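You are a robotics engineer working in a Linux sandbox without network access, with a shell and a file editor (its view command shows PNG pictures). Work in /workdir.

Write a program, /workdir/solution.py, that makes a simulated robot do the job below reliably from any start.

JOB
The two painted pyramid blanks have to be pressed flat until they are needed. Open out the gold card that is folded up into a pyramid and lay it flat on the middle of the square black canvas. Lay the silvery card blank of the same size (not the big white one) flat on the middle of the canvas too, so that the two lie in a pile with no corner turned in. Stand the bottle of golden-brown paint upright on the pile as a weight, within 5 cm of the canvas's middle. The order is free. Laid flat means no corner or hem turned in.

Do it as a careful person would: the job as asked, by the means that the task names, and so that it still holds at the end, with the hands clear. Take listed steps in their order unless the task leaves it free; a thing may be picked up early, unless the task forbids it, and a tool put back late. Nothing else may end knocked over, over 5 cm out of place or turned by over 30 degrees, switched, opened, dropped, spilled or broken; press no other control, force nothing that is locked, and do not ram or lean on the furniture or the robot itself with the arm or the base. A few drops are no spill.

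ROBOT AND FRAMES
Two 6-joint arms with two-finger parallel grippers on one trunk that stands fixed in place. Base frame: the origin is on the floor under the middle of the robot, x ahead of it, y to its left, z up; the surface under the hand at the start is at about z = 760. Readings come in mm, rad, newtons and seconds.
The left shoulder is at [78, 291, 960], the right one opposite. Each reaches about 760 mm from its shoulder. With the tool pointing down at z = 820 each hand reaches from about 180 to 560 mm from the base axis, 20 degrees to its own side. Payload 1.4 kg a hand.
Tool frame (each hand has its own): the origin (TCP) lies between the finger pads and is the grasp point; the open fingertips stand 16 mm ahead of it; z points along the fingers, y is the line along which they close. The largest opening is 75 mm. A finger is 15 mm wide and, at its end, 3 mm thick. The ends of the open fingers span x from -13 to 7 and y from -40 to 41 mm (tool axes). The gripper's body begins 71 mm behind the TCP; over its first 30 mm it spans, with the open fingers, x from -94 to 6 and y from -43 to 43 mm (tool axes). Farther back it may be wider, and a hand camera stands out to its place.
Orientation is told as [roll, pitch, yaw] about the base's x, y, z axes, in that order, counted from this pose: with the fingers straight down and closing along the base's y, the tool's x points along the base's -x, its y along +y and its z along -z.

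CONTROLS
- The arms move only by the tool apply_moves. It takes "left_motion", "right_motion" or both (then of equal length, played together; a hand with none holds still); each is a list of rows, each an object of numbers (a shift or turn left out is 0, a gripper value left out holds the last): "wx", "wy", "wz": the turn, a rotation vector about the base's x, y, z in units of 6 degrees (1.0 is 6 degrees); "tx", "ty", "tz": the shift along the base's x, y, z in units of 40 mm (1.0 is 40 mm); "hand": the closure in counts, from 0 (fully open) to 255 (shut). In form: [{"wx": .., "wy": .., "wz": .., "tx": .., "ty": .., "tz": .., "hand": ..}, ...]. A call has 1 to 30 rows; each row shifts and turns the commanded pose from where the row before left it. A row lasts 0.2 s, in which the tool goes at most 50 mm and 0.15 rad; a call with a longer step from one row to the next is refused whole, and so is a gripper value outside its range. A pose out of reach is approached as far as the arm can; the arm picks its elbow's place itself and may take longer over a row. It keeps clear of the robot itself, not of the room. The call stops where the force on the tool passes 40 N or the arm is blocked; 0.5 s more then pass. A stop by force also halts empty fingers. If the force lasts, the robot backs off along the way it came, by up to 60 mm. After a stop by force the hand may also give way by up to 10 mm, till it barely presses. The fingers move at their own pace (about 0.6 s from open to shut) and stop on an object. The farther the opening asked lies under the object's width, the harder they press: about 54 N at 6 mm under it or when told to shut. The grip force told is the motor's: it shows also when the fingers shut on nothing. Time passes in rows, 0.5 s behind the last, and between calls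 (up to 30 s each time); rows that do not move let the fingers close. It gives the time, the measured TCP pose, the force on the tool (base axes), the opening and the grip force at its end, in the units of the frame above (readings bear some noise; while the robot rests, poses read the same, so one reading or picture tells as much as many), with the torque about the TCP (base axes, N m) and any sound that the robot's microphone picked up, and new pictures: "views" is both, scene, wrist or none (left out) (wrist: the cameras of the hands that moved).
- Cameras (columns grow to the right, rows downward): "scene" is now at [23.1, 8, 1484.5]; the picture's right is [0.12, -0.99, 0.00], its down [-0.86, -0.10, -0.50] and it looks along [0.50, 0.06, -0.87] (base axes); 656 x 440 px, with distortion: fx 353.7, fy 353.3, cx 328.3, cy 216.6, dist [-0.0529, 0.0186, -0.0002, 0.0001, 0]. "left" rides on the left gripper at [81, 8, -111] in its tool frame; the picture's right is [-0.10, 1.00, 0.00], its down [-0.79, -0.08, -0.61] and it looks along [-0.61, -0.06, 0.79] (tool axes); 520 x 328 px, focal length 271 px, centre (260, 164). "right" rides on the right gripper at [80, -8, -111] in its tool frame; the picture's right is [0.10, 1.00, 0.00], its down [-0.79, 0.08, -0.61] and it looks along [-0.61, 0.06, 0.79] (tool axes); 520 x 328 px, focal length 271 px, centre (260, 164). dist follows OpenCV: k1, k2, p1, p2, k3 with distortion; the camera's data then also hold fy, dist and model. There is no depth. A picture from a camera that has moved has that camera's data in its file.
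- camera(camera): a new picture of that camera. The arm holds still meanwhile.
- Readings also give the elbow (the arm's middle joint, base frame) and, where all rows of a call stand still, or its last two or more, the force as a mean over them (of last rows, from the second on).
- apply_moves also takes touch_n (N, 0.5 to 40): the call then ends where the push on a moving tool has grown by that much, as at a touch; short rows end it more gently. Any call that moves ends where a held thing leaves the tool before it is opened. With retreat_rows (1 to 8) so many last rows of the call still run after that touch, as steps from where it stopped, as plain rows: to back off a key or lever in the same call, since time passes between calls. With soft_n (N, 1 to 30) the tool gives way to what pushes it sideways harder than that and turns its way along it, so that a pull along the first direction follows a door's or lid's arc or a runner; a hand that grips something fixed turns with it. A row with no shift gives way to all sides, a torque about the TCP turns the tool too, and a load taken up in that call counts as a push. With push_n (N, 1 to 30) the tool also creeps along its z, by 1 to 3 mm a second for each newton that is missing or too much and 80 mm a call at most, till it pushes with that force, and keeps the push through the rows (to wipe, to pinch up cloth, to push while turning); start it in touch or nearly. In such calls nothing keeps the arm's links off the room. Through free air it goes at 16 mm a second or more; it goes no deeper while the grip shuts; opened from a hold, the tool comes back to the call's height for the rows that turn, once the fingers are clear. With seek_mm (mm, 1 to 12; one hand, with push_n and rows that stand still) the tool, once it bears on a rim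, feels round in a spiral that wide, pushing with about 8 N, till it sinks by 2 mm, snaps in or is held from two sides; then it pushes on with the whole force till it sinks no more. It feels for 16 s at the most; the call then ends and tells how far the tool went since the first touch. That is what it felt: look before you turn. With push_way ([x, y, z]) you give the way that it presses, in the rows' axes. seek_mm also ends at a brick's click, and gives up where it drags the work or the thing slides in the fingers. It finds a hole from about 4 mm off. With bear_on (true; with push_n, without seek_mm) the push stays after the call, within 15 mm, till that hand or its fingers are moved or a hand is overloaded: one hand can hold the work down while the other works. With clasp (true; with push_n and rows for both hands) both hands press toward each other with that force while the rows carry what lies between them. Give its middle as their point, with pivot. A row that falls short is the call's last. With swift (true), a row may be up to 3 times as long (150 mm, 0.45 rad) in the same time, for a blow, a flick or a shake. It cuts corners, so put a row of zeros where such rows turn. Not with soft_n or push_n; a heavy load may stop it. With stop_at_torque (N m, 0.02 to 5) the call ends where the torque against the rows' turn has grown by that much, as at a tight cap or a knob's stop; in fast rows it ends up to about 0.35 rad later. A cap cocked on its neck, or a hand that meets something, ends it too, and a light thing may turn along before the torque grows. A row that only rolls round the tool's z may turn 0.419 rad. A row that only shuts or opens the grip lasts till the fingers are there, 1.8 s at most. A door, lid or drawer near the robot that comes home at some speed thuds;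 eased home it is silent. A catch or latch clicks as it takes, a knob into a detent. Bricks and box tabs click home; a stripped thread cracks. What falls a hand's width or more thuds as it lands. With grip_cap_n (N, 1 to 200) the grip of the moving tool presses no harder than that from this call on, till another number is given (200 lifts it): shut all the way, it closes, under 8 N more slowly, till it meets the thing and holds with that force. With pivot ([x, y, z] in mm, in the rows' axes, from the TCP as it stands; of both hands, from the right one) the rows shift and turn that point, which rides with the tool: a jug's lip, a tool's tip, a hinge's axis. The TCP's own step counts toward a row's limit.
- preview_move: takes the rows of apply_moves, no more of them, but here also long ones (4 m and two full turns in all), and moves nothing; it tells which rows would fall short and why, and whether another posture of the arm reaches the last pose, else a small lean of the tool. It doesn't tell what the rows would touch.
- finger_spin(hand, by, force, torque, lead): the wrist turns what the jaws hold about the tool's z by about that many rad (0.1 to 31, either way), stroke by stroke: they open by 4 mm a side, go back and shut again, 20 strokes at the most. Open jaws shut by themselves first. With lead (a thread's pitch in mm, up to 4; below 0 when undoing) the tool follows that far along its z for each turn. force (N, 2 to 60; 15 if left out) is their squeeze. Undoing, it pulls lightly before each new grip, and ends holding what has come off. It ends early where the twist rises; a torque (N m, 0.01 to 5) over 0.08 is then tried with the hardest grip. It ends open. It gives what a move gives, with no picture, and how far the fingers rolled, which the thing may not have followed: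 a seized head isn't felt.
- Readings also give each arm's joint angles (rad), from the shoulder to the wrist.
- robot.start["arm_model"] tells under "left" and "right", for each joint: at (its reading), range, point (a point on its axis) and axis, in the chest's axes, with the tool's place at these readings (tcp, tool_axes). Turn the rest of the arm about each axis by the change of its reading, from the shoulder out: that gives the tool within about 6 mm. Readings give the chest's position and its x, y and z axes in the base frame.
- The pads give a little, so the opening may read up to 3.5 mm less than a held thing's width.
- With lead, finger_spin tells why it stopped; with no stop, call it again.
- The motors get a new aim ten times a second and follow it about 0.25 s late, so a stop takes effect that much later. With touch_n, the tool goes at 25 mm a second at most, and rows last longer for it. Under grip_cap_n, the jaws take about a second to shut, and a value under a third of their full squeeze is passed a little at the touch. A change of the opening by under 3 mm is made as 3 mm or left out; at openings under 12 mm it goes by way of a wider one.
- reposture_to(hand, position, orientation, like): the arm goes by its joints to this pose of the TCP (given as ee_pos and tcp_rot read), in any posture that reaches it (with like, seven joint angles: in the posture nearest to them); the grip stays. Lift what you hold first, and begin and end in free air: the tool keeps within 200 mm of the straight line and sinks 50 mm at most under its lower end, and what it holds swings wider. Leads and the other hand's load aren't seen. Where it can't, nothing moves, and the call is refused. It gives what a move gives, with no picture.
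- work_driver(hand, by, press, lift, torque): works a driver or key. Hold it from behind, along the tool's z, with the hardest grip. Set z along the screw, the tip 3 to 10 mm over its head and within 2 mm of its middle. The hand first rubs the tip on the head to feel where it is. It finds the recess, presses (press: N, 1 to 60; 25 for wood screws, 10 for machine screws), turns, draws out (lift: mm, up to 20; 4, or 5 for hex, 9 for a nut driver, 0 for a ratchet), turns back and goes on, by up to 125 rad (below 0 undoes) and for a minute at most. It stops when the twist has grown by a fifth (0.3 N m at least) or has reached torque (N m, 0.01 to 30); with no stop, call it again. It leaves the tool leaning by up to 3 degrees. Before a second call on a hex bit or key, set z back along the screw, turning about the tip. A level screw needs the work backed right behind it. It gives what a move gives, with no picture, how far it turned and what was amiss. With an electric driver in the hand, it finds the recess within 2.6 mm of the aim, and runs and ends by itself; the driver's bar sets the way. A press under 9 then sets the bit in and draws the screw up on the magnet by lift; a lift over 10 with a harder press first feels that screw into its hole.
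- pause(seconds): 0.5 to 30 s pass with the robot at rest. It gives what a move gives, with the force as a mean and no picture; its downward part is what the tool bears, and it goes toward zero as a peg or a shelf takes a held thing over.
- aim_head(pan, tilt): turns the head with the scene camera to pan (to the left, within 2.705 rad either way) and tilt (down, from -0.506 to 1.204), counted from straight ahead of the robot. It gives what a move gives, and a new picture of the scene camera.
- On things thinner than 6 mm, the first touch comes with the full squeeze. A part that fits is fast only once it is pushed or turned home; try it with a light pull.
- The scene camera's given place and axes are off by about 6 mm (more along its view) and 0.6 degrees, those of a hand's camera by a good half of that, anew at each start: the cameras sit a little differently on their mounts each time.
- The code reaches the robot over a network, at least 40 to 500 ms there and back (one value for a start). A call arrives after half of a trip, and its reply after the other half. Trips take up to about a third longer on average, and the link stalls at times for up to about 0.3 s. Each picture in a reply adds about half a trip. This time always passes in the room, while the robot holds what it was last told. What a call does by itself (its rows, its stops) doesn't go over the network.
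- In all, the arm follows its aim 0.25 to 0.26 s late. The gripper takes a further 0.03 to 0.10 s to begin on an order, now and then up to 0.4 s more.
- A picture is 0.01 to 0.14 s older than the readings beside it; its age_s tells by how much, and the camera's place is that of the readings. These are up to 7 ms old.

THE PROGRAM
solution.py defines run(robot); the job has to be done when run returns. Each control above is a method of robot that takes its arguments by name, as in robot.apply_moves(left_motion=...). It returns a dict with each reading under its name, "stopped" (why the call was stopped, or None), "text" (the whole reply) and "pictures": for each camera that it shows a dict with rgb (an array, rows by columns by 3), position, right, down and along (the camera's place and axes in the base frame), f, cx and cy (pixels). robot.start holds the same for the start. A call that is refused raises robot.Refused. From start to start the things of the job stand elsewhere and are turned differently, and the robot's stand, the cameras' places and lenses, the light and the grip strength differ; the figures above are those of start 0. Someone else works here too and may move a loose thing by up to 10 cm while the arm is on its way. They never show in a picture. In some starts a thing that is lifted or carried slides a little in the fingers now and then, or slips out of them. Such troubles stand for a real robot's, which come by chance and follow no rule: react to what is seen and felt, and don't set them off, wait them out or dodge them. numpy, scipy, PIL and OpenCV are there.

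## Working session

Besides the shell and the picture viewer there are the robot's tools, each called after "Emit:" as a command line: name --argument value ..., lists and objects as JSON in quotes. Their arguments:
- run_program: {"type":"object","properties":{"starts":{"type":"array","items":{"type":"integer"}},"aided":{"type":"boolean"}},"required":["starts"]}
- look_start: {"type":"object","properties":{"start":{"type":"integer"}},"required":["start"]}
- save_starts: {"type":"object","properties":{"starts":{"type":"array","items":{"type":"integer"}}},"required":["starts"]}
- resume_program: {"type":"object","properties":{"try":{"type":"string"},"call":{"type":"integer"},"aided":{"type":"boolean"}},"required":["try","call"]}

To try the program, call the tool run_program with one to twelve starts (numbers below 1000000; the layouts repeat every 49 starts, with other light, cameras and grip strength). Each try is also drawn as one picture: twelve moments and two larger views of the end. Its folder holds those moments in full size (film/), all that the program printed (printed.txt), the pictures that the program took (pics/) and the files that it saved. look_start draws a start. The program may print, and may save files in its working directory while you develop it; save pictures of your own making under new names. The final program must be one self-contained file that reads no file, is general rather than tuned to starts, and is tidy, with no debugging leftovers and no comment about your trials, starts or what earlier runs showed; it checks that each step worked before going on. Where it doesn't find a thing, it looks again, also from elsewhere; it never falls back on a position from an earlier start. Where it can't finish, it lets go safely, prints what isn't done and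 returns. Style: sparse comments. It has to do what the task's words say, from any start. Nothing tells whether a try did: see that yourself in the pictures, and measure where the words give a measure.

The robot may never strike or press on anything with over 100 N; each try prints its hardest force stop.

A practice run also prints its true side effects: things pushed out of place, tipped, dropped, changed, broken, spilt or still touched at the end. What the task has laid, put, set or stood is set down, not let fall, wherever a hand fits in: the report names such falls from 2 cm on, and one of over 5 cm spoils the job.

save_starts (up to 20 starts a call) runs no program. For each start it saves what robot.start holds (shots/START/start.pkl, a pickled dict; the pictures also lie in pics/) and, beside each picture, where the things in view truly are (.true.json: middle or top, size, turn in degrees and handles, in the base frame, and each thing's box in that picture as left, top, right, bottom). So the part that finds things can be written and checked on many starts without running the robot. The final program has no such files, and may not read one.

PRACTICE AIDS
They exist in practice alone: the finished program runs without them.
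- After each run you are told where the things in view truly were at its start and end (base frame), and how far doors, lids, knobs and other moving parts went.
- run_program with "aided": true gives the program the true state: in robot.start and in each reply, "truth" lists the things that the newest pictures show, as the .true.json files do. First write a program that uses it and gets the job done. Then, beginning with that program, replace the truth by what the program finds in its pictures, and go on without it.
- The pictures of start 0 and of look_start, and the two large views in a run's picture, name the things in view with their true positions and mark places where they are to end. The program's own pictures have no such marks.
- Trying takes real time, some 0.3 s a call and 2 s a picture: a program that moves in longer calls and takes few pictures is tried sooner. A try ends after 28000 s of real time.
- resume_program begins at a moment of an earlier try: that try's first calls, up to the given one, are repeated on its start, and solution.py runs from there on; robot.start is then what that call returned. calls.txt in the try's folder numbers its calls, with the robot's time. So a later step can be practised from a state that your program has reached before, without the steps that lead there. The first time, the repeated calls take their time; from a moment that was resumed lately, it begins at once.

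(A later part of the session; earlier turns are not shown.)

View /workdir/runs/054_start155/film.png

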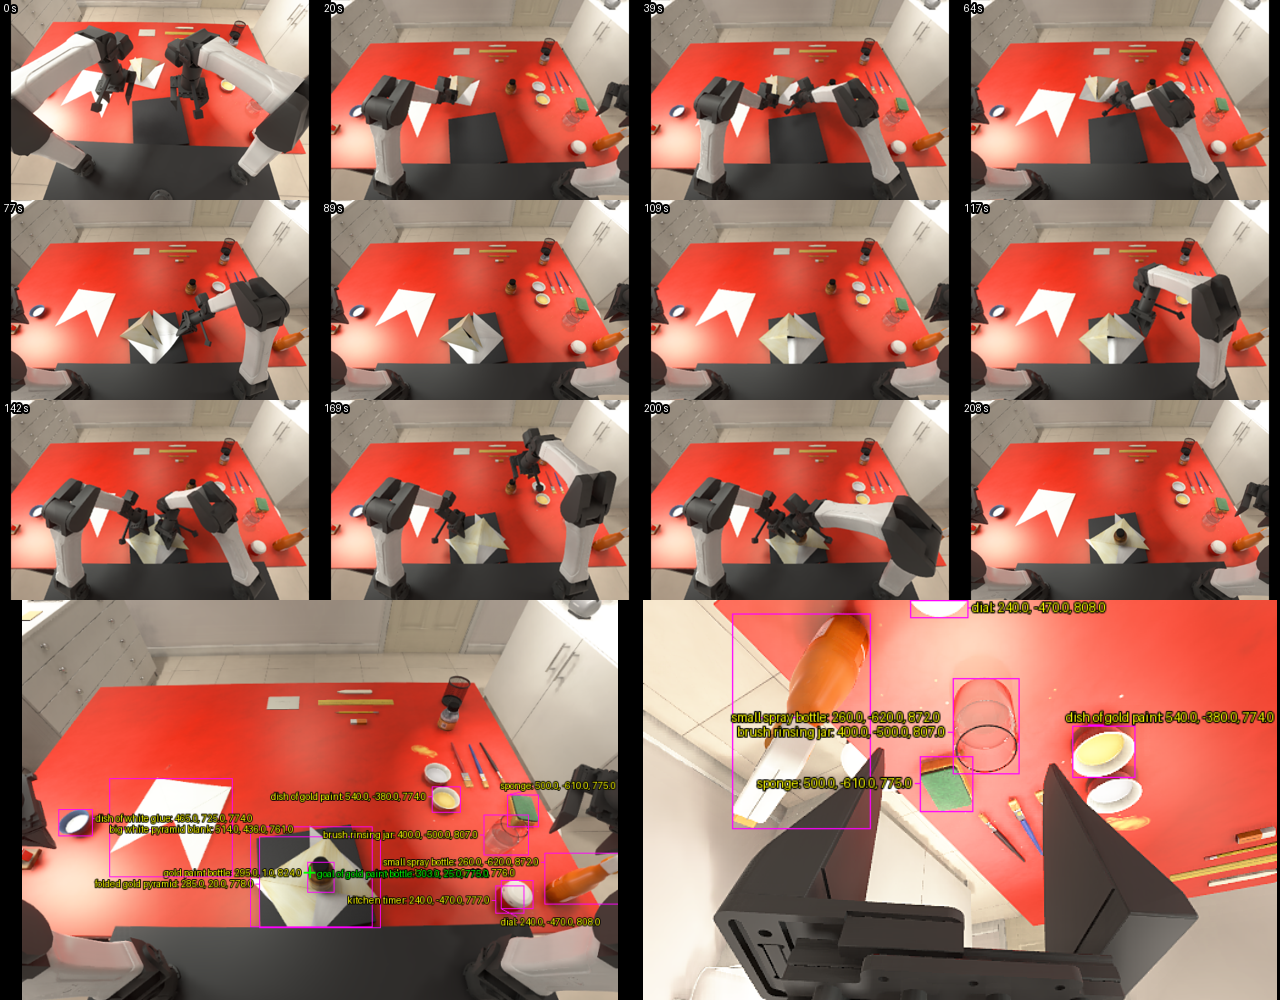

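Emit:
run_program --starts '[157,158,159,160,161,162,163,164,165,166,167,168]'

```text
start 157: the program ran to its end; ended at 229 s after 114 calls; force stops 0; side effects: none; picture: runs/055_start157/film.png
truly, at the start (base frame, mm): folded gold pyramid middle [726.0, 142.0, 792.0], its own corners [[603.0, 150.0, 767.0], [603.0, 141.0, 767.0], [789.0, 32.0, 762.0], [795.0, 248.0, 762.0]], 73% lying open; middle of the canvas top [312.0, -2.0, 775.0], turned -93.0 degrees; top silver blank middle [672.0, 139.0, 764.0], its own corners [[774.0, 1.0, 764.0], [828.0, 210.0, 761.0], [615.0, 263.0, 767.0], [558.0, 59.0, 766.0]], 100% lying open; gold paint bottle middle [762.0, -267.0, 807.0], turned -79.0 degrees; black canvas panel middle [312.0, -2.0, 768.0], turned -93.0 degrees; dial middle [290.0, -470.0, 808.0], turned to 0.0 degrees (shut 0.0, open 355.0); kitchen timer middle [290.0, -470.0, 777.0], turned 100.0 degrees; dish of gold paint middle [590.0, -380.0, 774.0], turned 90.0 degrees
truly, at the end (base frame, mm): folded gold pyramid middle [309.0, 0.0, 778.0], its own corners [[160.0, -79.0, 779.0], [361.0, -160.0, 780.0], [441.0, 39.0, 782.0], [242.0, 120.0, 781.0]], 100% lying open; middle of the canvas top [312.0, -2.0, 775.0], turned -93.0 degrees; top silver blank middle [308.0, -5.0, 776.0], its own corners [[467.0, 58.0, 777.0], [279.0, 164.0, 778.0], [173.0, -29.0, 778.0], [357.0, -137.0, 778.0]], 100% lying open; gold paint bottle middle [287.0, -5.0, 824.0], turned -16.0 degrees; small spray bottle trigger middle [320.0, -649.0, 940.0], turned to -0.0 degrees (shut 0.0, open 20.0); dial middle [290.0, -470.0, 808.0], turned to 0.0 degrees (shut 0.0, open 355.0); small spray bottle middle [310.0, -620.0, 872.0],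 turned 110.0 degrees; kitchen timer middle [290.0, -470.0, 777.0], turned 100.0 degrees; brush rinsing jar middle [450.0, -500.0, 807.0], turned 90.0 degrees; sponge middle [550.0, -610.0, 775.0]; big white pyramid blank middle [564.0, 436.0, 761.0], its own corners [[426.0, 594.0, 762.0], [361.0, 334.0, 761.0], [656.0, 286.0, 764.0], [698.0, 545.0, 765.0]], 100% lying open; dish of gold paint middle [590.0, -380.0, 774.0], turned 90.0 degrees
truly, parts that move: dial turns from 0 (shut) to 355 (open) degrees: 0 at the start, 0 to 0 on the way, 0 at the end; small spray bottle trigger turns from 0 (shut) to 20 (open) degrees: -0 at the start, -0 to -0 on the way, -0 at the end
Done.

start 158: the program ran to its end; ended at 235 s after 130 calls; force stops 0; side effects: none; picture: runs/055_start158/film.png
truly, at the start (base frame, mm): folded gold pyramid middle [555.0, 331.0, 792.0], its own corners [[461.0, 250.0, 767.0], [468.0, 243.0, 767.0], [676.0, 298.0, 762.0], [528.0, 454.0, 762.0]], 73% lying open; middle of the canvas top [474.0, -112.0, 775.0], turned 130.0 degrees; top silver blank middle [519.0, 291.0, 764.0], its own corners [[688.0, 265.0, 764.0], [579.0, 451.0, 761.0], [390.0, 339.0, 767.0], [494.0, 153.0, 766.0]], 100% lying open; gold paint bottle middle [672.0, -29.0, 807.0], turned 47.0 degrees; black canvas panel middle [474.0, -112.0, 768.0], turned 130.0 degrees; big white pyramid blank middle [232.0, 424.0, 761.0], its own corners [[23.0, 438.0, 762.0], [160.0, 208.0, 761.0], [403.0, 383.0, 764.0], [249.0, 596.0, 765.0]], 100% lying open; gold paint cap middle [672.0, -29.0, 849.0], turned 47.0 degrees
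truly, at the end (base frame, mm): folded gold pyramid middle [490.0, -110.0, 777.0], its own corners [[323.0, -129.0, 777.0], [479.0, -277.0, 778.0], [627.0, -121.0, 782.0], [471.0, 27.0, 781.0]], 100% lying open; middle of the canvas top [475.0, -112.0, 775.0], turned 130.0 degrees; top silver blank middle [478.0, -117.0, 777.0], its own corners [[647.0, -143.0, 777.0], [537.0, 44.0, 778.0], [349.0, -70.0, 778.0], [454.0, -255.0, 779.0]], 100% lying open; gold paint bottle middle [468.0, -113.0, 824.0], turned 63.0 degrees; big white pyramid blank middle [232.0, 424.0, 761.0], its own corners [[23.0, 438.0, 762.0], [160.0, 208.0, 761.0], [403.0, 383.0, 764.0], [249.0, 596.0, 765.0]], 100% lying open; dish of white glue middle [-7.0, 594.0, 774.0], turned 135.0 degrees; gold paint cap middle [468.0, -113.0, 866.0], turned 63.0 degrees
truly, parts that move: dial turns from 0 (shut) to 355 (open) degrees: 0 at the start, 0 to 0 on the way, 0 at the end
Done.

start 159: the program ran to its end; ended at 312 s after 145 calls; force stops 0; side effects: none; picture: runs/055_start159/film.png
truly, at the start (base frame, mm): folded gold pyramid middle [676.0, 92.0, 792.0], its own corners [[553.0, 100.0, 767.0], [553.0, 91.0, 767.0], [739.0, -18.0, 762.0], [745.0, 198.0, 762.0]], 73% lying open; middle of the canvas top [269.0, 28.0, 775.0], turned 90.0 degrees; top silver blank middle [622.0, 89.0, 764.0], its own corners [[724.0, -49.0, 764.0], [778.0, 160.0, 761.0], [565.0, 214.0, 767.0], [508.0, 9.0, 766.0]], 100% lying open; gold paint bottle middle [485.0, -202.0, 807.0], turned -149.0 degrees; gold paint cap middle [485.0, -202.0, 849.0], turned -149.0 degrees; black canvas panel middle [269.0, 28.0, 768.0], turned 90.0 degrees; big white pyramid blank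 middle [514.0, 386.0, 761.0], its own corners [[375.0, 544.0, 762.0], [311.0, 284.0, 761.0], [606.0, 236.0, 764.0], [648.0, 495.0, 765.0]], 100% lying open; dish of gold paint middle [540.0, -430.0, 774.0], turned 90.0 degrees
truly, at the end (base frame, mm): folded gold pyramid middle [252.0, 24.0, 777.0], its own corners [[103.0, -52.0, 779.0], [302.0, -136.0, 780.0], [385.0, 62.0, 780.0], [187.0, 146.0, 782.0]], 100% lying open; middle of the canvas top [269.0, 28.0, 775.0], turned 90.0 degrees; top silver blank middle [256.0, 16.0, 776.0], its own corners [[415.0, 80.0, 777.0], [225.0, 185.0, 778.0], [121.0, -9.0, 778.0], [306.0, -115.0, 779.0]], 100% lying open; gold paint bottle middle [262.0, 20.0, 824.0], turned -105.0 degrees; dial middle [240.0, -520.0, 808.0], turned to 0.0 degrees (shut 0.0, open 355.0); small spray bottle middle [260.0, -670.0, 872.0], turned 110.0 degrees; kitchen timer middle [240.0, -520.0, 777.0], turned 100.0 degrees; brush rinsing jar middle [400.0, -550.0, 807.0], turned 90.0 degrees; big white pyramid blank middle [514.0, 386.0, 761.0], its own corners [[375.0, 544.0, 762.0], [311.0, 284.0, 761.0], [606.0, 236.0, 764.0], [648.0, 495.0, 765.0]], 100% lying open; dish of white glue middle [465.0, 675.0, 774.0], turned 90.0 degrees; dish of gold paint middle [540.0, -430.0, 774.0], turned 90.0 degrees; sponge middle [500.0, -660.0, 775.0]
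truly, parts that move: dial turns from 0 (shut) to 355 (open) degrees: 0 at the start, 0 to 0 on the way, 0 at the end; small spray bottle trigger turns from 0 (shut) to 20 (open) degrees: -0 at the start, -0 to -0 on the way, -0 at the end
Done.

start 160: the program ran to its end; ended at 210 s after 108 calls; force stops 0; side effects: none; picture: runs/055_start160/film.png
truly, at the start (base frame, mm): folded gold pyramid middle [726.0, 142.0, 792.0], its own corners [[603.0, 150.0, 767.0], [603.0, 141.0, 767.0], [789.0, 32.0, 762.0], [795.0, 248.0, 762.0]], 73% lying open; middle of the canvas top [387.0, 95.0, 775.0], turned -2.0 degrees; top silver blank middle [672.0, 139.0, 764.0], its own corners [[774.0, 1.0, 764.0], [828.0, 210.0, 761.0], [615.0, 263.0, 767.0], [558.0, 59.0, 766.0]], 100% lying open; gold paint bottle middle [747.0, -178.0, 807.0], turned -55.0 degrees; black canvas panel middle [387.0, 95.0, 768.0], turned -2.0 degrees; dial middle [290.0, -470.0, 808.0], turned to 0.0 degrees (shut 0.0, open 355.0)
truly, at the end (base frame, mm): folded gold pyramid middle [379.0, 99.0, 778.0], its own corners [[212.0, 113.0, 779.0], [336.0, -64.0, 780.0], [512.0, 61.0, 781.0], [387.0, 237.0, 781.0]], 100% lying open; middle of the canvas top [387.0, 95.0, 775.0], turned -2.0 degrees; top silver blank middle [380.0, 91.0, 777.0], its own corners [[546.0, 51.0, 777.0], [452.0, 246.0, 778.0], [255.0, 149.0, 778.0], [344.0, -45.0, 779.0]], 100% lying open; gold paint bottle middle [378.0, 93.0, 824.0], turned -14.0 degrees; small spray bottle trigger middle [320.0, -649.0, 940.0], turned to -0.0 degrees (shut 0.0, open 20.0); dial middle [290.0, -470.0, 808.0], turned to 0.0 degrees (shut 0.0, open 355.0); small spray bottle middle [310.0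, -620.0, 872.0], turned 110.0 degrees; kitchen timer middle [290.0, -470.0, 777.0], turned 100.0 degrees; brush rinsing jar middle [450.0, -500.0, 807.0], turned 90.0 degrees; big white pyramid blank middle [564.0, 436.0, 761.0], its own corners [[426.0, 594.0, 762.0], [361.0, 334.0, 761.0], [656.0, 286.0, 764.0], [698.0, 545.0, 765.0]], 100% lying open; gold paint cap middle [378.0, 93.0, 866.0], turned -14.0 degrees; sponge middle [550.0, -610.0, 775.0]; dish of gold paint middle [590.0, -380.0, 774.0], turned 90.0 degrees
truly, parts that move: dial turns from 0 (shut) to 355 (open) degrees: 0 at the start, 0 to 0 on the way, 0 at the end; small spray bottle trigger turns from 0 (shut) to 20 (open) degrees: -0 at the start, -0 to -0 on the way, -0 at the end
Done.

start 161: the program ran to its end; ended at 210 s after 126 calls; force stops 0; side effects: none; picture: runs/055_start161/film.png
truly, at the start (base frame, mm): folded gold pyramid middle [726.0, 142.0, 792.0], its own corners [[603.0, 150.0, 767.0], [603.0, 141.0, 767.0], [789.0, 32.0, 762.0], [795.0, 248.0, 762.0]], 73% lying open; middle of the canvas top [385.0, -37.0, 775.0], turned 88.0 degrees; top silver blank middle [672.0, 139.0, 764.0], its own corners [[774.0, 1.0, 764.0], [828.0, 210.0, 761.0], [615.0, 264.0, 767.0], [558.0, 59.0, 766.0]], 100% lying open; gold paint bottle middle [691.0, -281.0, 807.0], turned -114.0 degrees; black canvas panel middle [385.0, -37.0, 768.0], turned 88.0 degrees; dial middle [290.0, -470.0, 808.0], turned to 0.0 degrees (shut 0.0, open 355.0); kitchen timer middle [290.0, -470.0, 777.0], turned 100.0 degrees; brush rinsing jar middle [450.0, -500.0, 807.0], turned 90.0 degrees; dish of gold paint middle [590.0, -380.0, 774.0], turned 90.0 degrees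; gold paint cap middle [691.0, -281.0, 849.0], turned -114.0 degrees
truly, at the end (base frame, mm): folded gold pyramid middle [394.0, -31.0, 778.0], its own corners [[231.0, 13.0, 778.0], [322.0, -183.0, 779.0], [517.0, -92.0, 783.0], [427.0, 103.0, 781.0]], 100% lying open; middle of the canvas top [385.0, -37.0, 775.0], turned 88.0 degrees; top silver blank middle [387.0, -35.0, 776.0], its own corners [[540.0, -112.0, 777.0], [494.0, 99.0, 778.0], [280.0, 51.0, 778.0], [321.0, -158.0, 779.0]], 100% lying open; gold paint bottle middle [374.0, -20.0, 824.0], turned -76.0 degrees; small spray bottle trigger middle [321.0, -649.0, 940.0], turned to -0.0 degrees (shut 0.0, open 20.0); dial middle [290.0, -470.0, 808.0], turned to 0.0 degrees (shut 0.0, open 355.0); small spray bottle middle [310.0, -620.0, 872.0], turned 110.0 degrees; kitchen timer middle [290.0, -470.0, 777.0], turned 100.0 degrees; brush rinsing jar middle [450.0, -500.0, 807.0], turned 90.0 degrees; big white pyramid blank middle [564.0, 436.0, 761.0], its own corners [[425.0, 594.0, 762.0], [361.0, 334.0, 761.0], [656.0, 286.0, 764.0], [698.0, 545.0, 765.0]], 100% lying open; sponge middle [550.0, -610.0, 775.0]; dish of gold paint middle [590.0, -380.0, 774.0], turned 90.0 degrees
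truly, parts that move: dial turns from 0 (shut) to 355 (open) degrees: 0 at the start, 0 to 0 on the way, 0 at the end; small spray bottle trigger turns from 0 (shut) to 20 (open) degrees: -0 at the start, -0 to -0 on the way, -0 at the end
Done.

start 162: the program ran to its end; ended at 212 s after 136 calls; force stops 0; side effects: none; picture: runs/055_start162/film.png
truly, at the start (base frame, mm): folded gold pyramid middle [726.0, 142.0, 792.0], its own corners [[603.0, 150.0, 767.0], [603.0, 141.0, 767.0], [789.0, 32.0, 762.0], [795.0, 248.0, 762.0]], 73% lying open; middle of the canvas top [387.0, 45.0, 775.0], turned 81.0 degrees; top silver blank middle [672.0, 139.0, 764.0], its own corners [[774.0, 1.0, 764.0], [828.0, 210.0, 761.0], [615.0, 264.0, 767.0], [558.0, 59.0, 766.0]], 100% lying open; gold paint bottle middle [747.0, -212.0, 807.0], turned -19.0 degrees; black canvas panel middle [387.0, 45.0, 768.0], turned 81.0 degrees; dial middle [290.0, -470.0, 808.0], turned to 0.0 degrees (shut 0.0, open 355.0)
truly, at the end (base frame, mm): folded gold pyramid middle [390.0, 58.0, 778.0], its own corners [[227.0, 16.0, 780.0], [402.0, -110.0, 780.0], [527.0, 65.0, 782.0], [353.0, 191.0, 781.0]], 100% lying open; middle of the canvas top [387.0, 45.0, 775.0], turned 81.0 degrees; top silver blank middle [387.0, 43.0, 776.0], its own corners [[556.0, 73.0, 777.0], [392.0, 215.0, 777.0], [250.0, 47.0, 778.0], [408.0, -95.0, 779.0]], 100% lying open; gold paint bottle middle [376.0, 49.0, 824.0], turned 21.0 degrees; small spray bottle trigger middle [321.0, -649.0, 940.0], turned to -0.0 degrees (shut 0.0, open 20.0); dial middle [290.0, -470.0, 808.0], turned to 0.0 degrees (shut 0.0, open 355.0); small spray bottle middle [310.0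, -620.0, 872.0], turned 110.0 degrees; kitchen timer middle [290.0, -470.0, 777.0], turned 100.0 degrees; brush rinsing jar middle [450.0, -500.0, 807.0], turned 90.0 degrees; big white pyramid blank middle [564.0, 436.0, 761.0], its own corners [[425.0, 594.0, 762.0], [361.0, 334.0, 761.0], [656.0, 286.0, 764.0], [698.0, 545.0, 765.0]], 100% lying open; sponge middle [550.0, -610.0, 775.0]; dish of gold paint middle [590.0, -380.0, 774.0], turned 90.0 degrees
truly, parts that move: dial turns from 0 (shut) to 355 (open) degrees: 0 at the start, 0 to 0 on the way, 0 at the end; small spray bottle trigger turns from 0 (shut) to 20 (open) degrees: -0 at the start, -0 to -0 on the way, -0 at the end
Done.

start 163: the program ran to its end; ended at 182 s after 114 calls; force stops 0; side effects: none; picture: runs/055_start163/film.png
truly, at the start (base frame, mm): folded gold pyramid middle [726.0, 142.0, 792.0], its own corners [[603.0, 150.0, 767.0], [603.0, 141.0, 767.0], [789.0, 32.0, 762.0], [795.0, 248.0, 762.0]], 73% lying open; middle of the canvas top [352.0, 102.0, 775.0], turned -174.0 degrees; top silver blank middle [672.0, 139.0, 764.0], its own corners [[774.0, 1.0, 764.0], [828.0, 210.0, 761.0], [615.0, 264.0, 767.0], [558.0, 59.0, 766.0]], 100% lying open; black canvas panel middle [352.0, 102.0, 768.0], turned -174.0 degrees; dial middle [290.0, -470.0, 808.0], turned to 0.0 degrees (shut 0.0, open 355.0); kitchen timer middle [290.0, -470.0, 777.0], turned 100.0 degrees
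truly, at the end (base frame, mm): folded gold pyramid middle [358.0, 117.0, 778.0], its own corners [[190.0, 108.0, 780.0], [337.0, -50.0, 779.0], [494.0, 97.0, 781.0], [347.0, 254.0, 782.0]], 100% lying open; middle of the canvas top [352.0, 102.0, 775.0], turned -174.0 degrees; top silver blank middle [344.0, 90.0, 777.0], its own corners [[515.0, 75.0, 777.0], [395.0, 254.0, 777.0], [213.0, 131.0, 779.0], [328.0, -49.0, 779.0]], 100% lying open; gold paint bottle middle [356.0, 94.0, 824.0], turned -14.0 degrees; dial middle [290.0, -470.0, 808.0], turned to 0.0 degrees (shut 0.0, open 355.0); small spray bottle middle [310.0, -620.0, 872.0], turned 110.0 degrees; kitchen timer middle [290.0, -470.0, 777.0], turned 100.0 degrees; brush rinsing jar middle [450.0, -500.0, 807.0], turned 90.0 degrees; big white pyramid blank middle [564.0, 436.0, 761.0], its own corners [[425.0, 594.0, 762.0], [361.0, 334.0, 761.0], [656.0, 286.0, 764.0], [698.0, 545.0, 765.0]], 100% lying open; sponge middle [550.0, -610.0, 775.0]; gold paint cap middle [356.0, 94.0, 866.0], turned -14.0 degrees; dish of gold paint middle [590.0, -380.0, 774.0], turned 90.0 degrees
truly, parts that move: dial turns from 0 (shut) to 355 (open) degrees: 0 at the start, 0 to 0 on the way, 0 at the end
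Done.

start 164: the program ran to its end; ended at 323 s after 148 calls; force stops 0; side effects: none; picture: runs/055_start164/film.png
truly, at the start (base frame, mm): folded gold pyramid middle [726.0, 192.0, 792.0], its own corners [[603.0, 200.0, 767.0], [603.0, 191.0, 767.0], [789.0, 82.0, 762.0], [795.0, 298.0, 762.0]], 73% lying open; middle of the canvas top [386.0, 182.0, 775.0], turned -95.0 degrees; top silver blank middle [672.0, 189.0, 764.0], its own corners [[774.0, 51.0, 764.0], [828.0, 260.0, 761.0], [615.0, 313.0, 767.0], [558.0, 109.0, 766.0]], 100% lying open; gold paint bottle middle [478.0, -40.0, 807.0], turned -58.0 degrees; gold paint cap middle [478.0, -40.0, 849.0], turned -58.0 degrees; black canvas panel middle [386.0, 182.0, 768.0], turned -95.0 degrees; big white pyramid blank middle [564.0, 486.0, 761.0], its own corners [[426.0, 644.0, 762.0], [361.0, 384.0, 761.0], [656.0, 336.0, 764.0], [698.0, 595.0, 765.0]], 100% lying open; dial middle [290.0, -420.0, 808.0], turned to 0.0 degrees (shut 0.0, open 355.0); kitchen timer middle [290.0, -420.0, 777.0], turned 100.0 degrees
truly, at the end (base frame, mm): folded gold pyramid middle [395.0, 189.0, 778.0], its own corners [[240.0, 254.0, 780.0], [304.0, 47.0, 780.0], [510.0, 111.0, 782.0], [446.0, 317.0, 781.0]], 100% lying open; middle of the canvas top [386.0, 182.0, 775.0], turned -95.0 degrees; top silver blank middle [385.0, 178.0, 776.0], its own corners [[541.0, 108.0, 777.0], [485.0, 317.0, 777.0], [273.0, 258.0, 778.0], [325.0, 52.0, 779.0]], 100% lying open; gold paint bottle middle [375.0, 180.0, 824.0], turned -33.0 degrees; small spray bottle trigger middle [320.0, -599.0, 940.0], turned to -0.0 degrees (shut 0.0, open 20.0); small spray bottle middle [310.0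, -570.0, 872.0], turned 110.0 degrees; dial middle [290.0, -420.0, 808.0], turned to 0.0 degrees (shut 0.0, open 355.0); kitchen timer middle [290.0, -420.0, 777.0], turned 100.0 degrees; brush rinsing jar middle [450.0, -450.0, 807.0], turned 90.0 degrees; gold paint cap middle [375.0, 180.0, 866.0], turned -33.0 degrees; sponge middle [550.0, -560.0, 775.0]; big white pyramid blank middle [564.0, 486.0, 761.0], its own corners [[426.0, 644.0, 762.0], [361.0, 384.0, 761.0], [656.0, 336.0, 764.0], [698.0, 595.0, 765.0]], 100% lying open; black canvas panel middle [386.0, 182.0, 768.0], turned -95.0 degrees
truly, parts that move: dial turns from 0 (shut) to 355 (open) degrees: 0 at the start, 0 to 0 on the way, 0 at the end; small spray bottle trigger turns from 0 (shut) to 20 (open) degrees: -0 at the start, -0 to -0 on the way, -0 at the end
Done.

start 165: the program ran to its end; ended at 213 s after 122 calls; force stops 0; side effects: none; picture: runs/055_start165/film.png
truly, at the start (base frame, mm): folded gold pyramid middle [726.0, 92.0, 789.0], its own corners [[602.0, 101.0, 762.0], [601.0, 89.0, 763.0], [789.0, -18.0, 760.0], [795.0, 198.0, 760.0]], 75% lying open; middle of the canvas top [363.0, 39.0, 775.0], turned 126.0 degrees; top silver blank middle [672.0, 89.0, 761.0], its own corners [[774.0, -49.0, 761.0], [828.0, 160.0, 760.0], [615.0, 214.0, 763.0], [557.0, 9.0, 763.0]], 100% lying open; gold paint bottle middle [680.0, -185.0, 807.0], turned 128.0 degrees; black canvas panel middle [363.0, 39.0, 768.0], turned 126.0 degrees; gold paint cap middle [680.0, -185.0, 849.0], turned 128.0 degrees; dial middle [290.0, -520.0, 808.0], turned to 0.0 degrees (shut 0.0, open 355.0); big white pyramid blank middle [564.0, 386.0, 761.0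], its own corners [[425.0, 544.0, 762.0], [361.0, 284.0, 761.0], [656.0, 236.0, 764.0], [698.0, 495.0, 765.0]], 100% lying open; kitchen timer middle [290.0, -520.0, 777.0], turned 100.0 degrees
truly, at the end (base frame, mm): folded gold pyramid middle [371.0, 40.0, 777.0], its own corners [[203.0, 34.0, 779.0], [348.0, -127.0, 779.0], [507.0, 18.0, 781.0], [363.0, 178.0, 781.0]], 100% lying open; middle of the canvas top [363.0, 39.0, 775.0], turned 126.0 degrees; top silver blank middle [362.0, 32.0, 776.0], its own corners [[532.0, 11.0, 777.0], [417.0, 194.0, 777.0], [232.0, 76.0, 778.0], [341.0, -107.0, 779.0]], 100% lying open; gold paint bottle middle [362.0, 30.0, 824.0], turned 167.0 degrees; dial middle [290.0, -520.0, 808.0], turned to 0.0 degrees (shut 0.0, open 355.0); kitchen timer middle [290.0, -520.0, 777.0], turned 100.0 degrees; small spray bottle middle [310.0, -670.0, 872.0], turned 110.0 degrees; brush rinsing jar middle [450.0, -550.0, 807.0], turned 90.0 degrees; big white pyramid blank middle [564.0, 386.0, 761.0], its own corners [[425.0, 544.0, 762.0], [361.0, 284.0, 761.0], [656.0, 236.0, 764.0], [698.0, 495.0, 765.0]], 100% lying open; dish of white glue middle [515.0, 675.0, 774.0], turned 90.0 degrees; dish of gold paint middle [590.0, -430.0, 774.0], turned 90.0 degrees; sponge middle [550.0, -660.0, 775.0]
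truly, parts that move: dial turns from 0 (shut) to 355 (open) degrees: 0 at the start, 0 to 0 on the way, 0 at the end
Done.

start 166: the program ran to its end; ended at 318 s after 182 calls; force stops 0; side effects: none; picture: runs/055_start166/film.png
truly, at the start (base frame, mm): folded gold pyramid middle [676.0, 192.0, 789.0], its own corners [[552.0, 202.0, 762.0], [551.0, 189.0, 763.0], [739.0, 82.0, 760.0], [745.0, 298.0, 760.0]], 75% lying open; middle of the canvas top [366.0, 4.0, 775.0], turned 90.0 degrees; top silver blank middle [622.0, 189.0, 761.0], its own corners [[724.0, 51.0, 761.0], [778.0, 260.0, 760.0], [565.0, 314.0, 763.0], [507.0, 109.0, 763.0]], 100% lying open; gold paint bottle middle [629.0, -228.0, 807.0], turned 117.0 degrees; black canvas panel middle [366.0, 4.0, 768.0], turned 90.0 degrees; dial middle [240.0, -420.0, 808.0], turned to 0.0 degrees (shut 0.0, open 355.0); kitchen timer middle [240.0, -420.0, 777.0], turned 100.0 degrees; gold paint cap middle [629.0, -228.0, 849.0], turned 117.0 degrees; dish of gold paint middle [540.0, -330.0, 774.0], turned 90.0 degrees; brush rinsing jar middle [400.0, -450.0, 807.0], turned 90.0 degrees
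truly, at the end (base frame, mm): folded gold pyramid middle [365.0, 9.0, 778.0], its own corners [[197.0, 6.0, 777.0], [338.0, -157.0, 778.0], [500.0, -16.0, 785.0], [360.0, 147.0, 782.0]], 100% lying open; middle of the canvas top [366.0, 4.0, 775.0], turned 90.0 degrees; top silver blank middle [350.0, 11.0, 777.0], its own corners [[519.0, -19.0, 777.0], [414.0, 171.0, 777.0], [223.0, 63.0, 778.0], [322.0, -126.0, 779.0]], 100% lying open; gold paint bottle middle [363.0, -7.0, 824.0], turned 155.0 degrees; small spray bottle middle [260.0, -570.0, 872.0], turned 110.0 degrees; dial middle [240.0, -420.0, 808.0], turned to 0.0 degrees (shut 0.0, open 355.0); kitchen timer middle [240.0, -420.0, 777.0], turned 100.0 degrees; brush rinsing jar middle [400.0, -450.0, 807.0], turned 90.0 degrees; sponge middle [500.0, -560.0, 775.0]; big white pyramid blank middle [514.0, 486.0, 761.0], its own corners [[375.0, 644.0, 762.0], [311.0, 384.0, 761.0], [606.0, 336.0, 764.0], [648.0, 595.0, 765.0]], 100% lying open; dish of gold paint middle [540.0, -330.0, 774.0], turned 90.0 degrees
truly, parts that move: dial turns from 0 (shut) to 355 (open) degrees: 0 at the start, 0 to 0 on the way, 0 at the end
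Trouble: the silver card's corner was missed
Done.

start 167: the program ran to its end; ended at 150 s after 91 calls; force stops 0; side effects: none; picture: runs/055_start167/film.png
truly, at the start (base frame, mm): folded gold pyramid middle [676.0, 92.0, 792.0], its own corners [[553.0, 100.0, 767.0], [553.0, 91.0, 767.0], [739.0, -18.0, 762.0], [745.0, 198.0, 762.0]], 73% lying open; middle of the canvas top [344.0, 28.0, 775.0], turned 95.0 degrees; top silver blank middle [622.0, 89.0, 764.0], its own corners [[724.0, -49.0, 764.0], [778.0, 160.0, 761.0], [565.0, 214.0, 767.0], [508.0, 9.0, 766.0]], 100% lying open; gold paint bottle middle [497.0, -301.0, 807.0], turned -63.0 degrees; black canvas panel middle [344.0, 28.0, 768.0], turned 95.0 degrees; gold paint cap middle [497.0, -301.0, 849.0], turned -63.0 degrees; dial middle [240.0, -520.0, 808.0], turned to 0.0 degrees (shut 0.0, open 355.0); kitchen timer middle [240.0, -520.0, 777.0], turned 100.0 degrees; dish of gold paint middle [540.0, -430.0, 774.0], turned 90.0 degrees
truly, at the end (base frame, mm): folded gold pyramid middle [339.0, 34.0, 778.0], its own corners [[171.0, 25.0, 779.0], [318.0, -133.0, 780.0], [476.0, 13.0, 781.0], [329.0, 171.0, 782.0]], 100% lying open; middle of the canvas top [344.0, 28.0, 775.0], turned 95.0 degrees; top silver blank middle [340.0, 19.0, 777.0], its own corners [[510.0, -3.0, 777.0], [396.0, 181.0, 778.0], [210.0, 65.0, 778.0], [318.0, -119.0, 779.0]], 100% lying open; gold paint bottle middle [331.0, 20.0, 824.0], turned -12.0 degrees; dial middle [240.0, -520.0, 808.0], turned to 0.0 degrees (shut 0.0, open 355.0); kitchen timer middle [240.0, -520.0, 777.0], turned 100.0 degrees; small spray bottle middle [260.0, -670.0, 872.0], turned 110.0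 degrees; brush rinsing jar middle [400.0, -550.0, 807.0], turned 90.0 degrees; big white pyramid blank middle [514.0, 386.0, 761.0], its own corners [[375.0, 544.0, 762.0], [311.0, 284.0, 761.0], [606.0, 236.0, 764.0], [648.0, 495.0, 765.0]], 100% lying open; dish of gold paint middle [540.0, -430.0, 774.0], turned 90.0 degrees; dish of white glue middle [465.0, 675.0, 774.0], turned 90.0 degrees; sponge middle [500.0, -660.0, 775.0]
truly, parts that move: dial turns from 0 (shut) to 355 (open) degrees: 0 at the start, 0 to 0 on the way, 0 at the end
Done.

start 168: the program ran to its end; ended at 229 s after 112 calls; force stops 0; side effects: none; picture: runs/055_start168/film.png
truly, at the start (base frame, mm): folded gold pyramid middle [726.0, 192.0, 792.0], its own corners [[603.0, 200.0, 767.0], [603.0, 191.0, 767.0], [789.0, 82.0, 762.0], [795.0, 298.0, 762.0]], 73% lying open; middle of the canvas top [352.0, -2.0, 775.0], turned -176.0 degrees; top silver blank middle [672.0, 189.0, 764.0], its own corners [[774.0, 51.0, 764.0], [828.0, 260.0, 761.0], [615.0, 313.0, 767.0], [558.0, 109.0, 766.0]], 100% lying open; gold paint bottle middle [734.0, -167.0, 807.0], turned 137.0 degrees; black canvas panel middle [352.0, -2.0, 768.0], turned -176.0 degrees; dial middle [290.0, -420.0, 808.0], turned to 0.0 degrees (shut 0.0, open 355.0); kitchen timer middle [290.0, -420.0, 777.0], turned 100.0 degrees
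truly, at the end (base frame, mm): folded gold pyramid middle [344.0, 6.0, 777.0], its own corners [[176.0, -8.0, 777.0], [328.0, -162.0, 778.0], [481.0, -10.0, 781.0], [329.0, 143.0, 781.0]], 100% lying open; middle of the canvas top [352.0, -2.0, 775.0], turned -176.0 degrees; top silver blank middle [332.0, 0.0, 777.0], its own corners [[498.0, -41.0, 777.0], [406.0, 155.0, 778.0], [208.0, 60.0, 778.0], [295.0, -135.0, 780.0]], 100% lying open; gold paint bottle middle [341.0, 0.0, 824.0], turned 173.0 degrees; small spray bottle trigger middle [320.0, -599.0, 940.0], turned to -0.0 degrees (shut 0.0, open 20.0); small spray bottle middle [310.0, -570.0, 872.0], turned 110.0 degrees; dial middle [290.0, -420.0, 808.0], turned to 0.0 degrees (shut 0.0, open 355.0); kitchen timer middle [290.0, -420.0, 777.0], turned 100.0 degrees; brush rinsing jar middle [450.0, -450.0, 807.0], turned 90.0 degrees; sponge middle [550.0, -560.0, 775.0]; big white pyramid blank middle [564.0, 486.0, 761.0], its own corners [[426.0, 644.0, 762.0], [361.0, 384.0, 761.0], [656.0, 336.0, 764.0], [698.0, 595.0, 765.0]], 100% lying open
truly, parts that move: dial turns from 0 (shut) to 355 (open) degrees: 0 at the start, 0 to 0 on the way, 0 at the end; small spray bottle trigger turns from 0 (shut) to 20 (open) degrees: -0 at the start, -0 to -0 on the way, -0 at the end
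Done.
```

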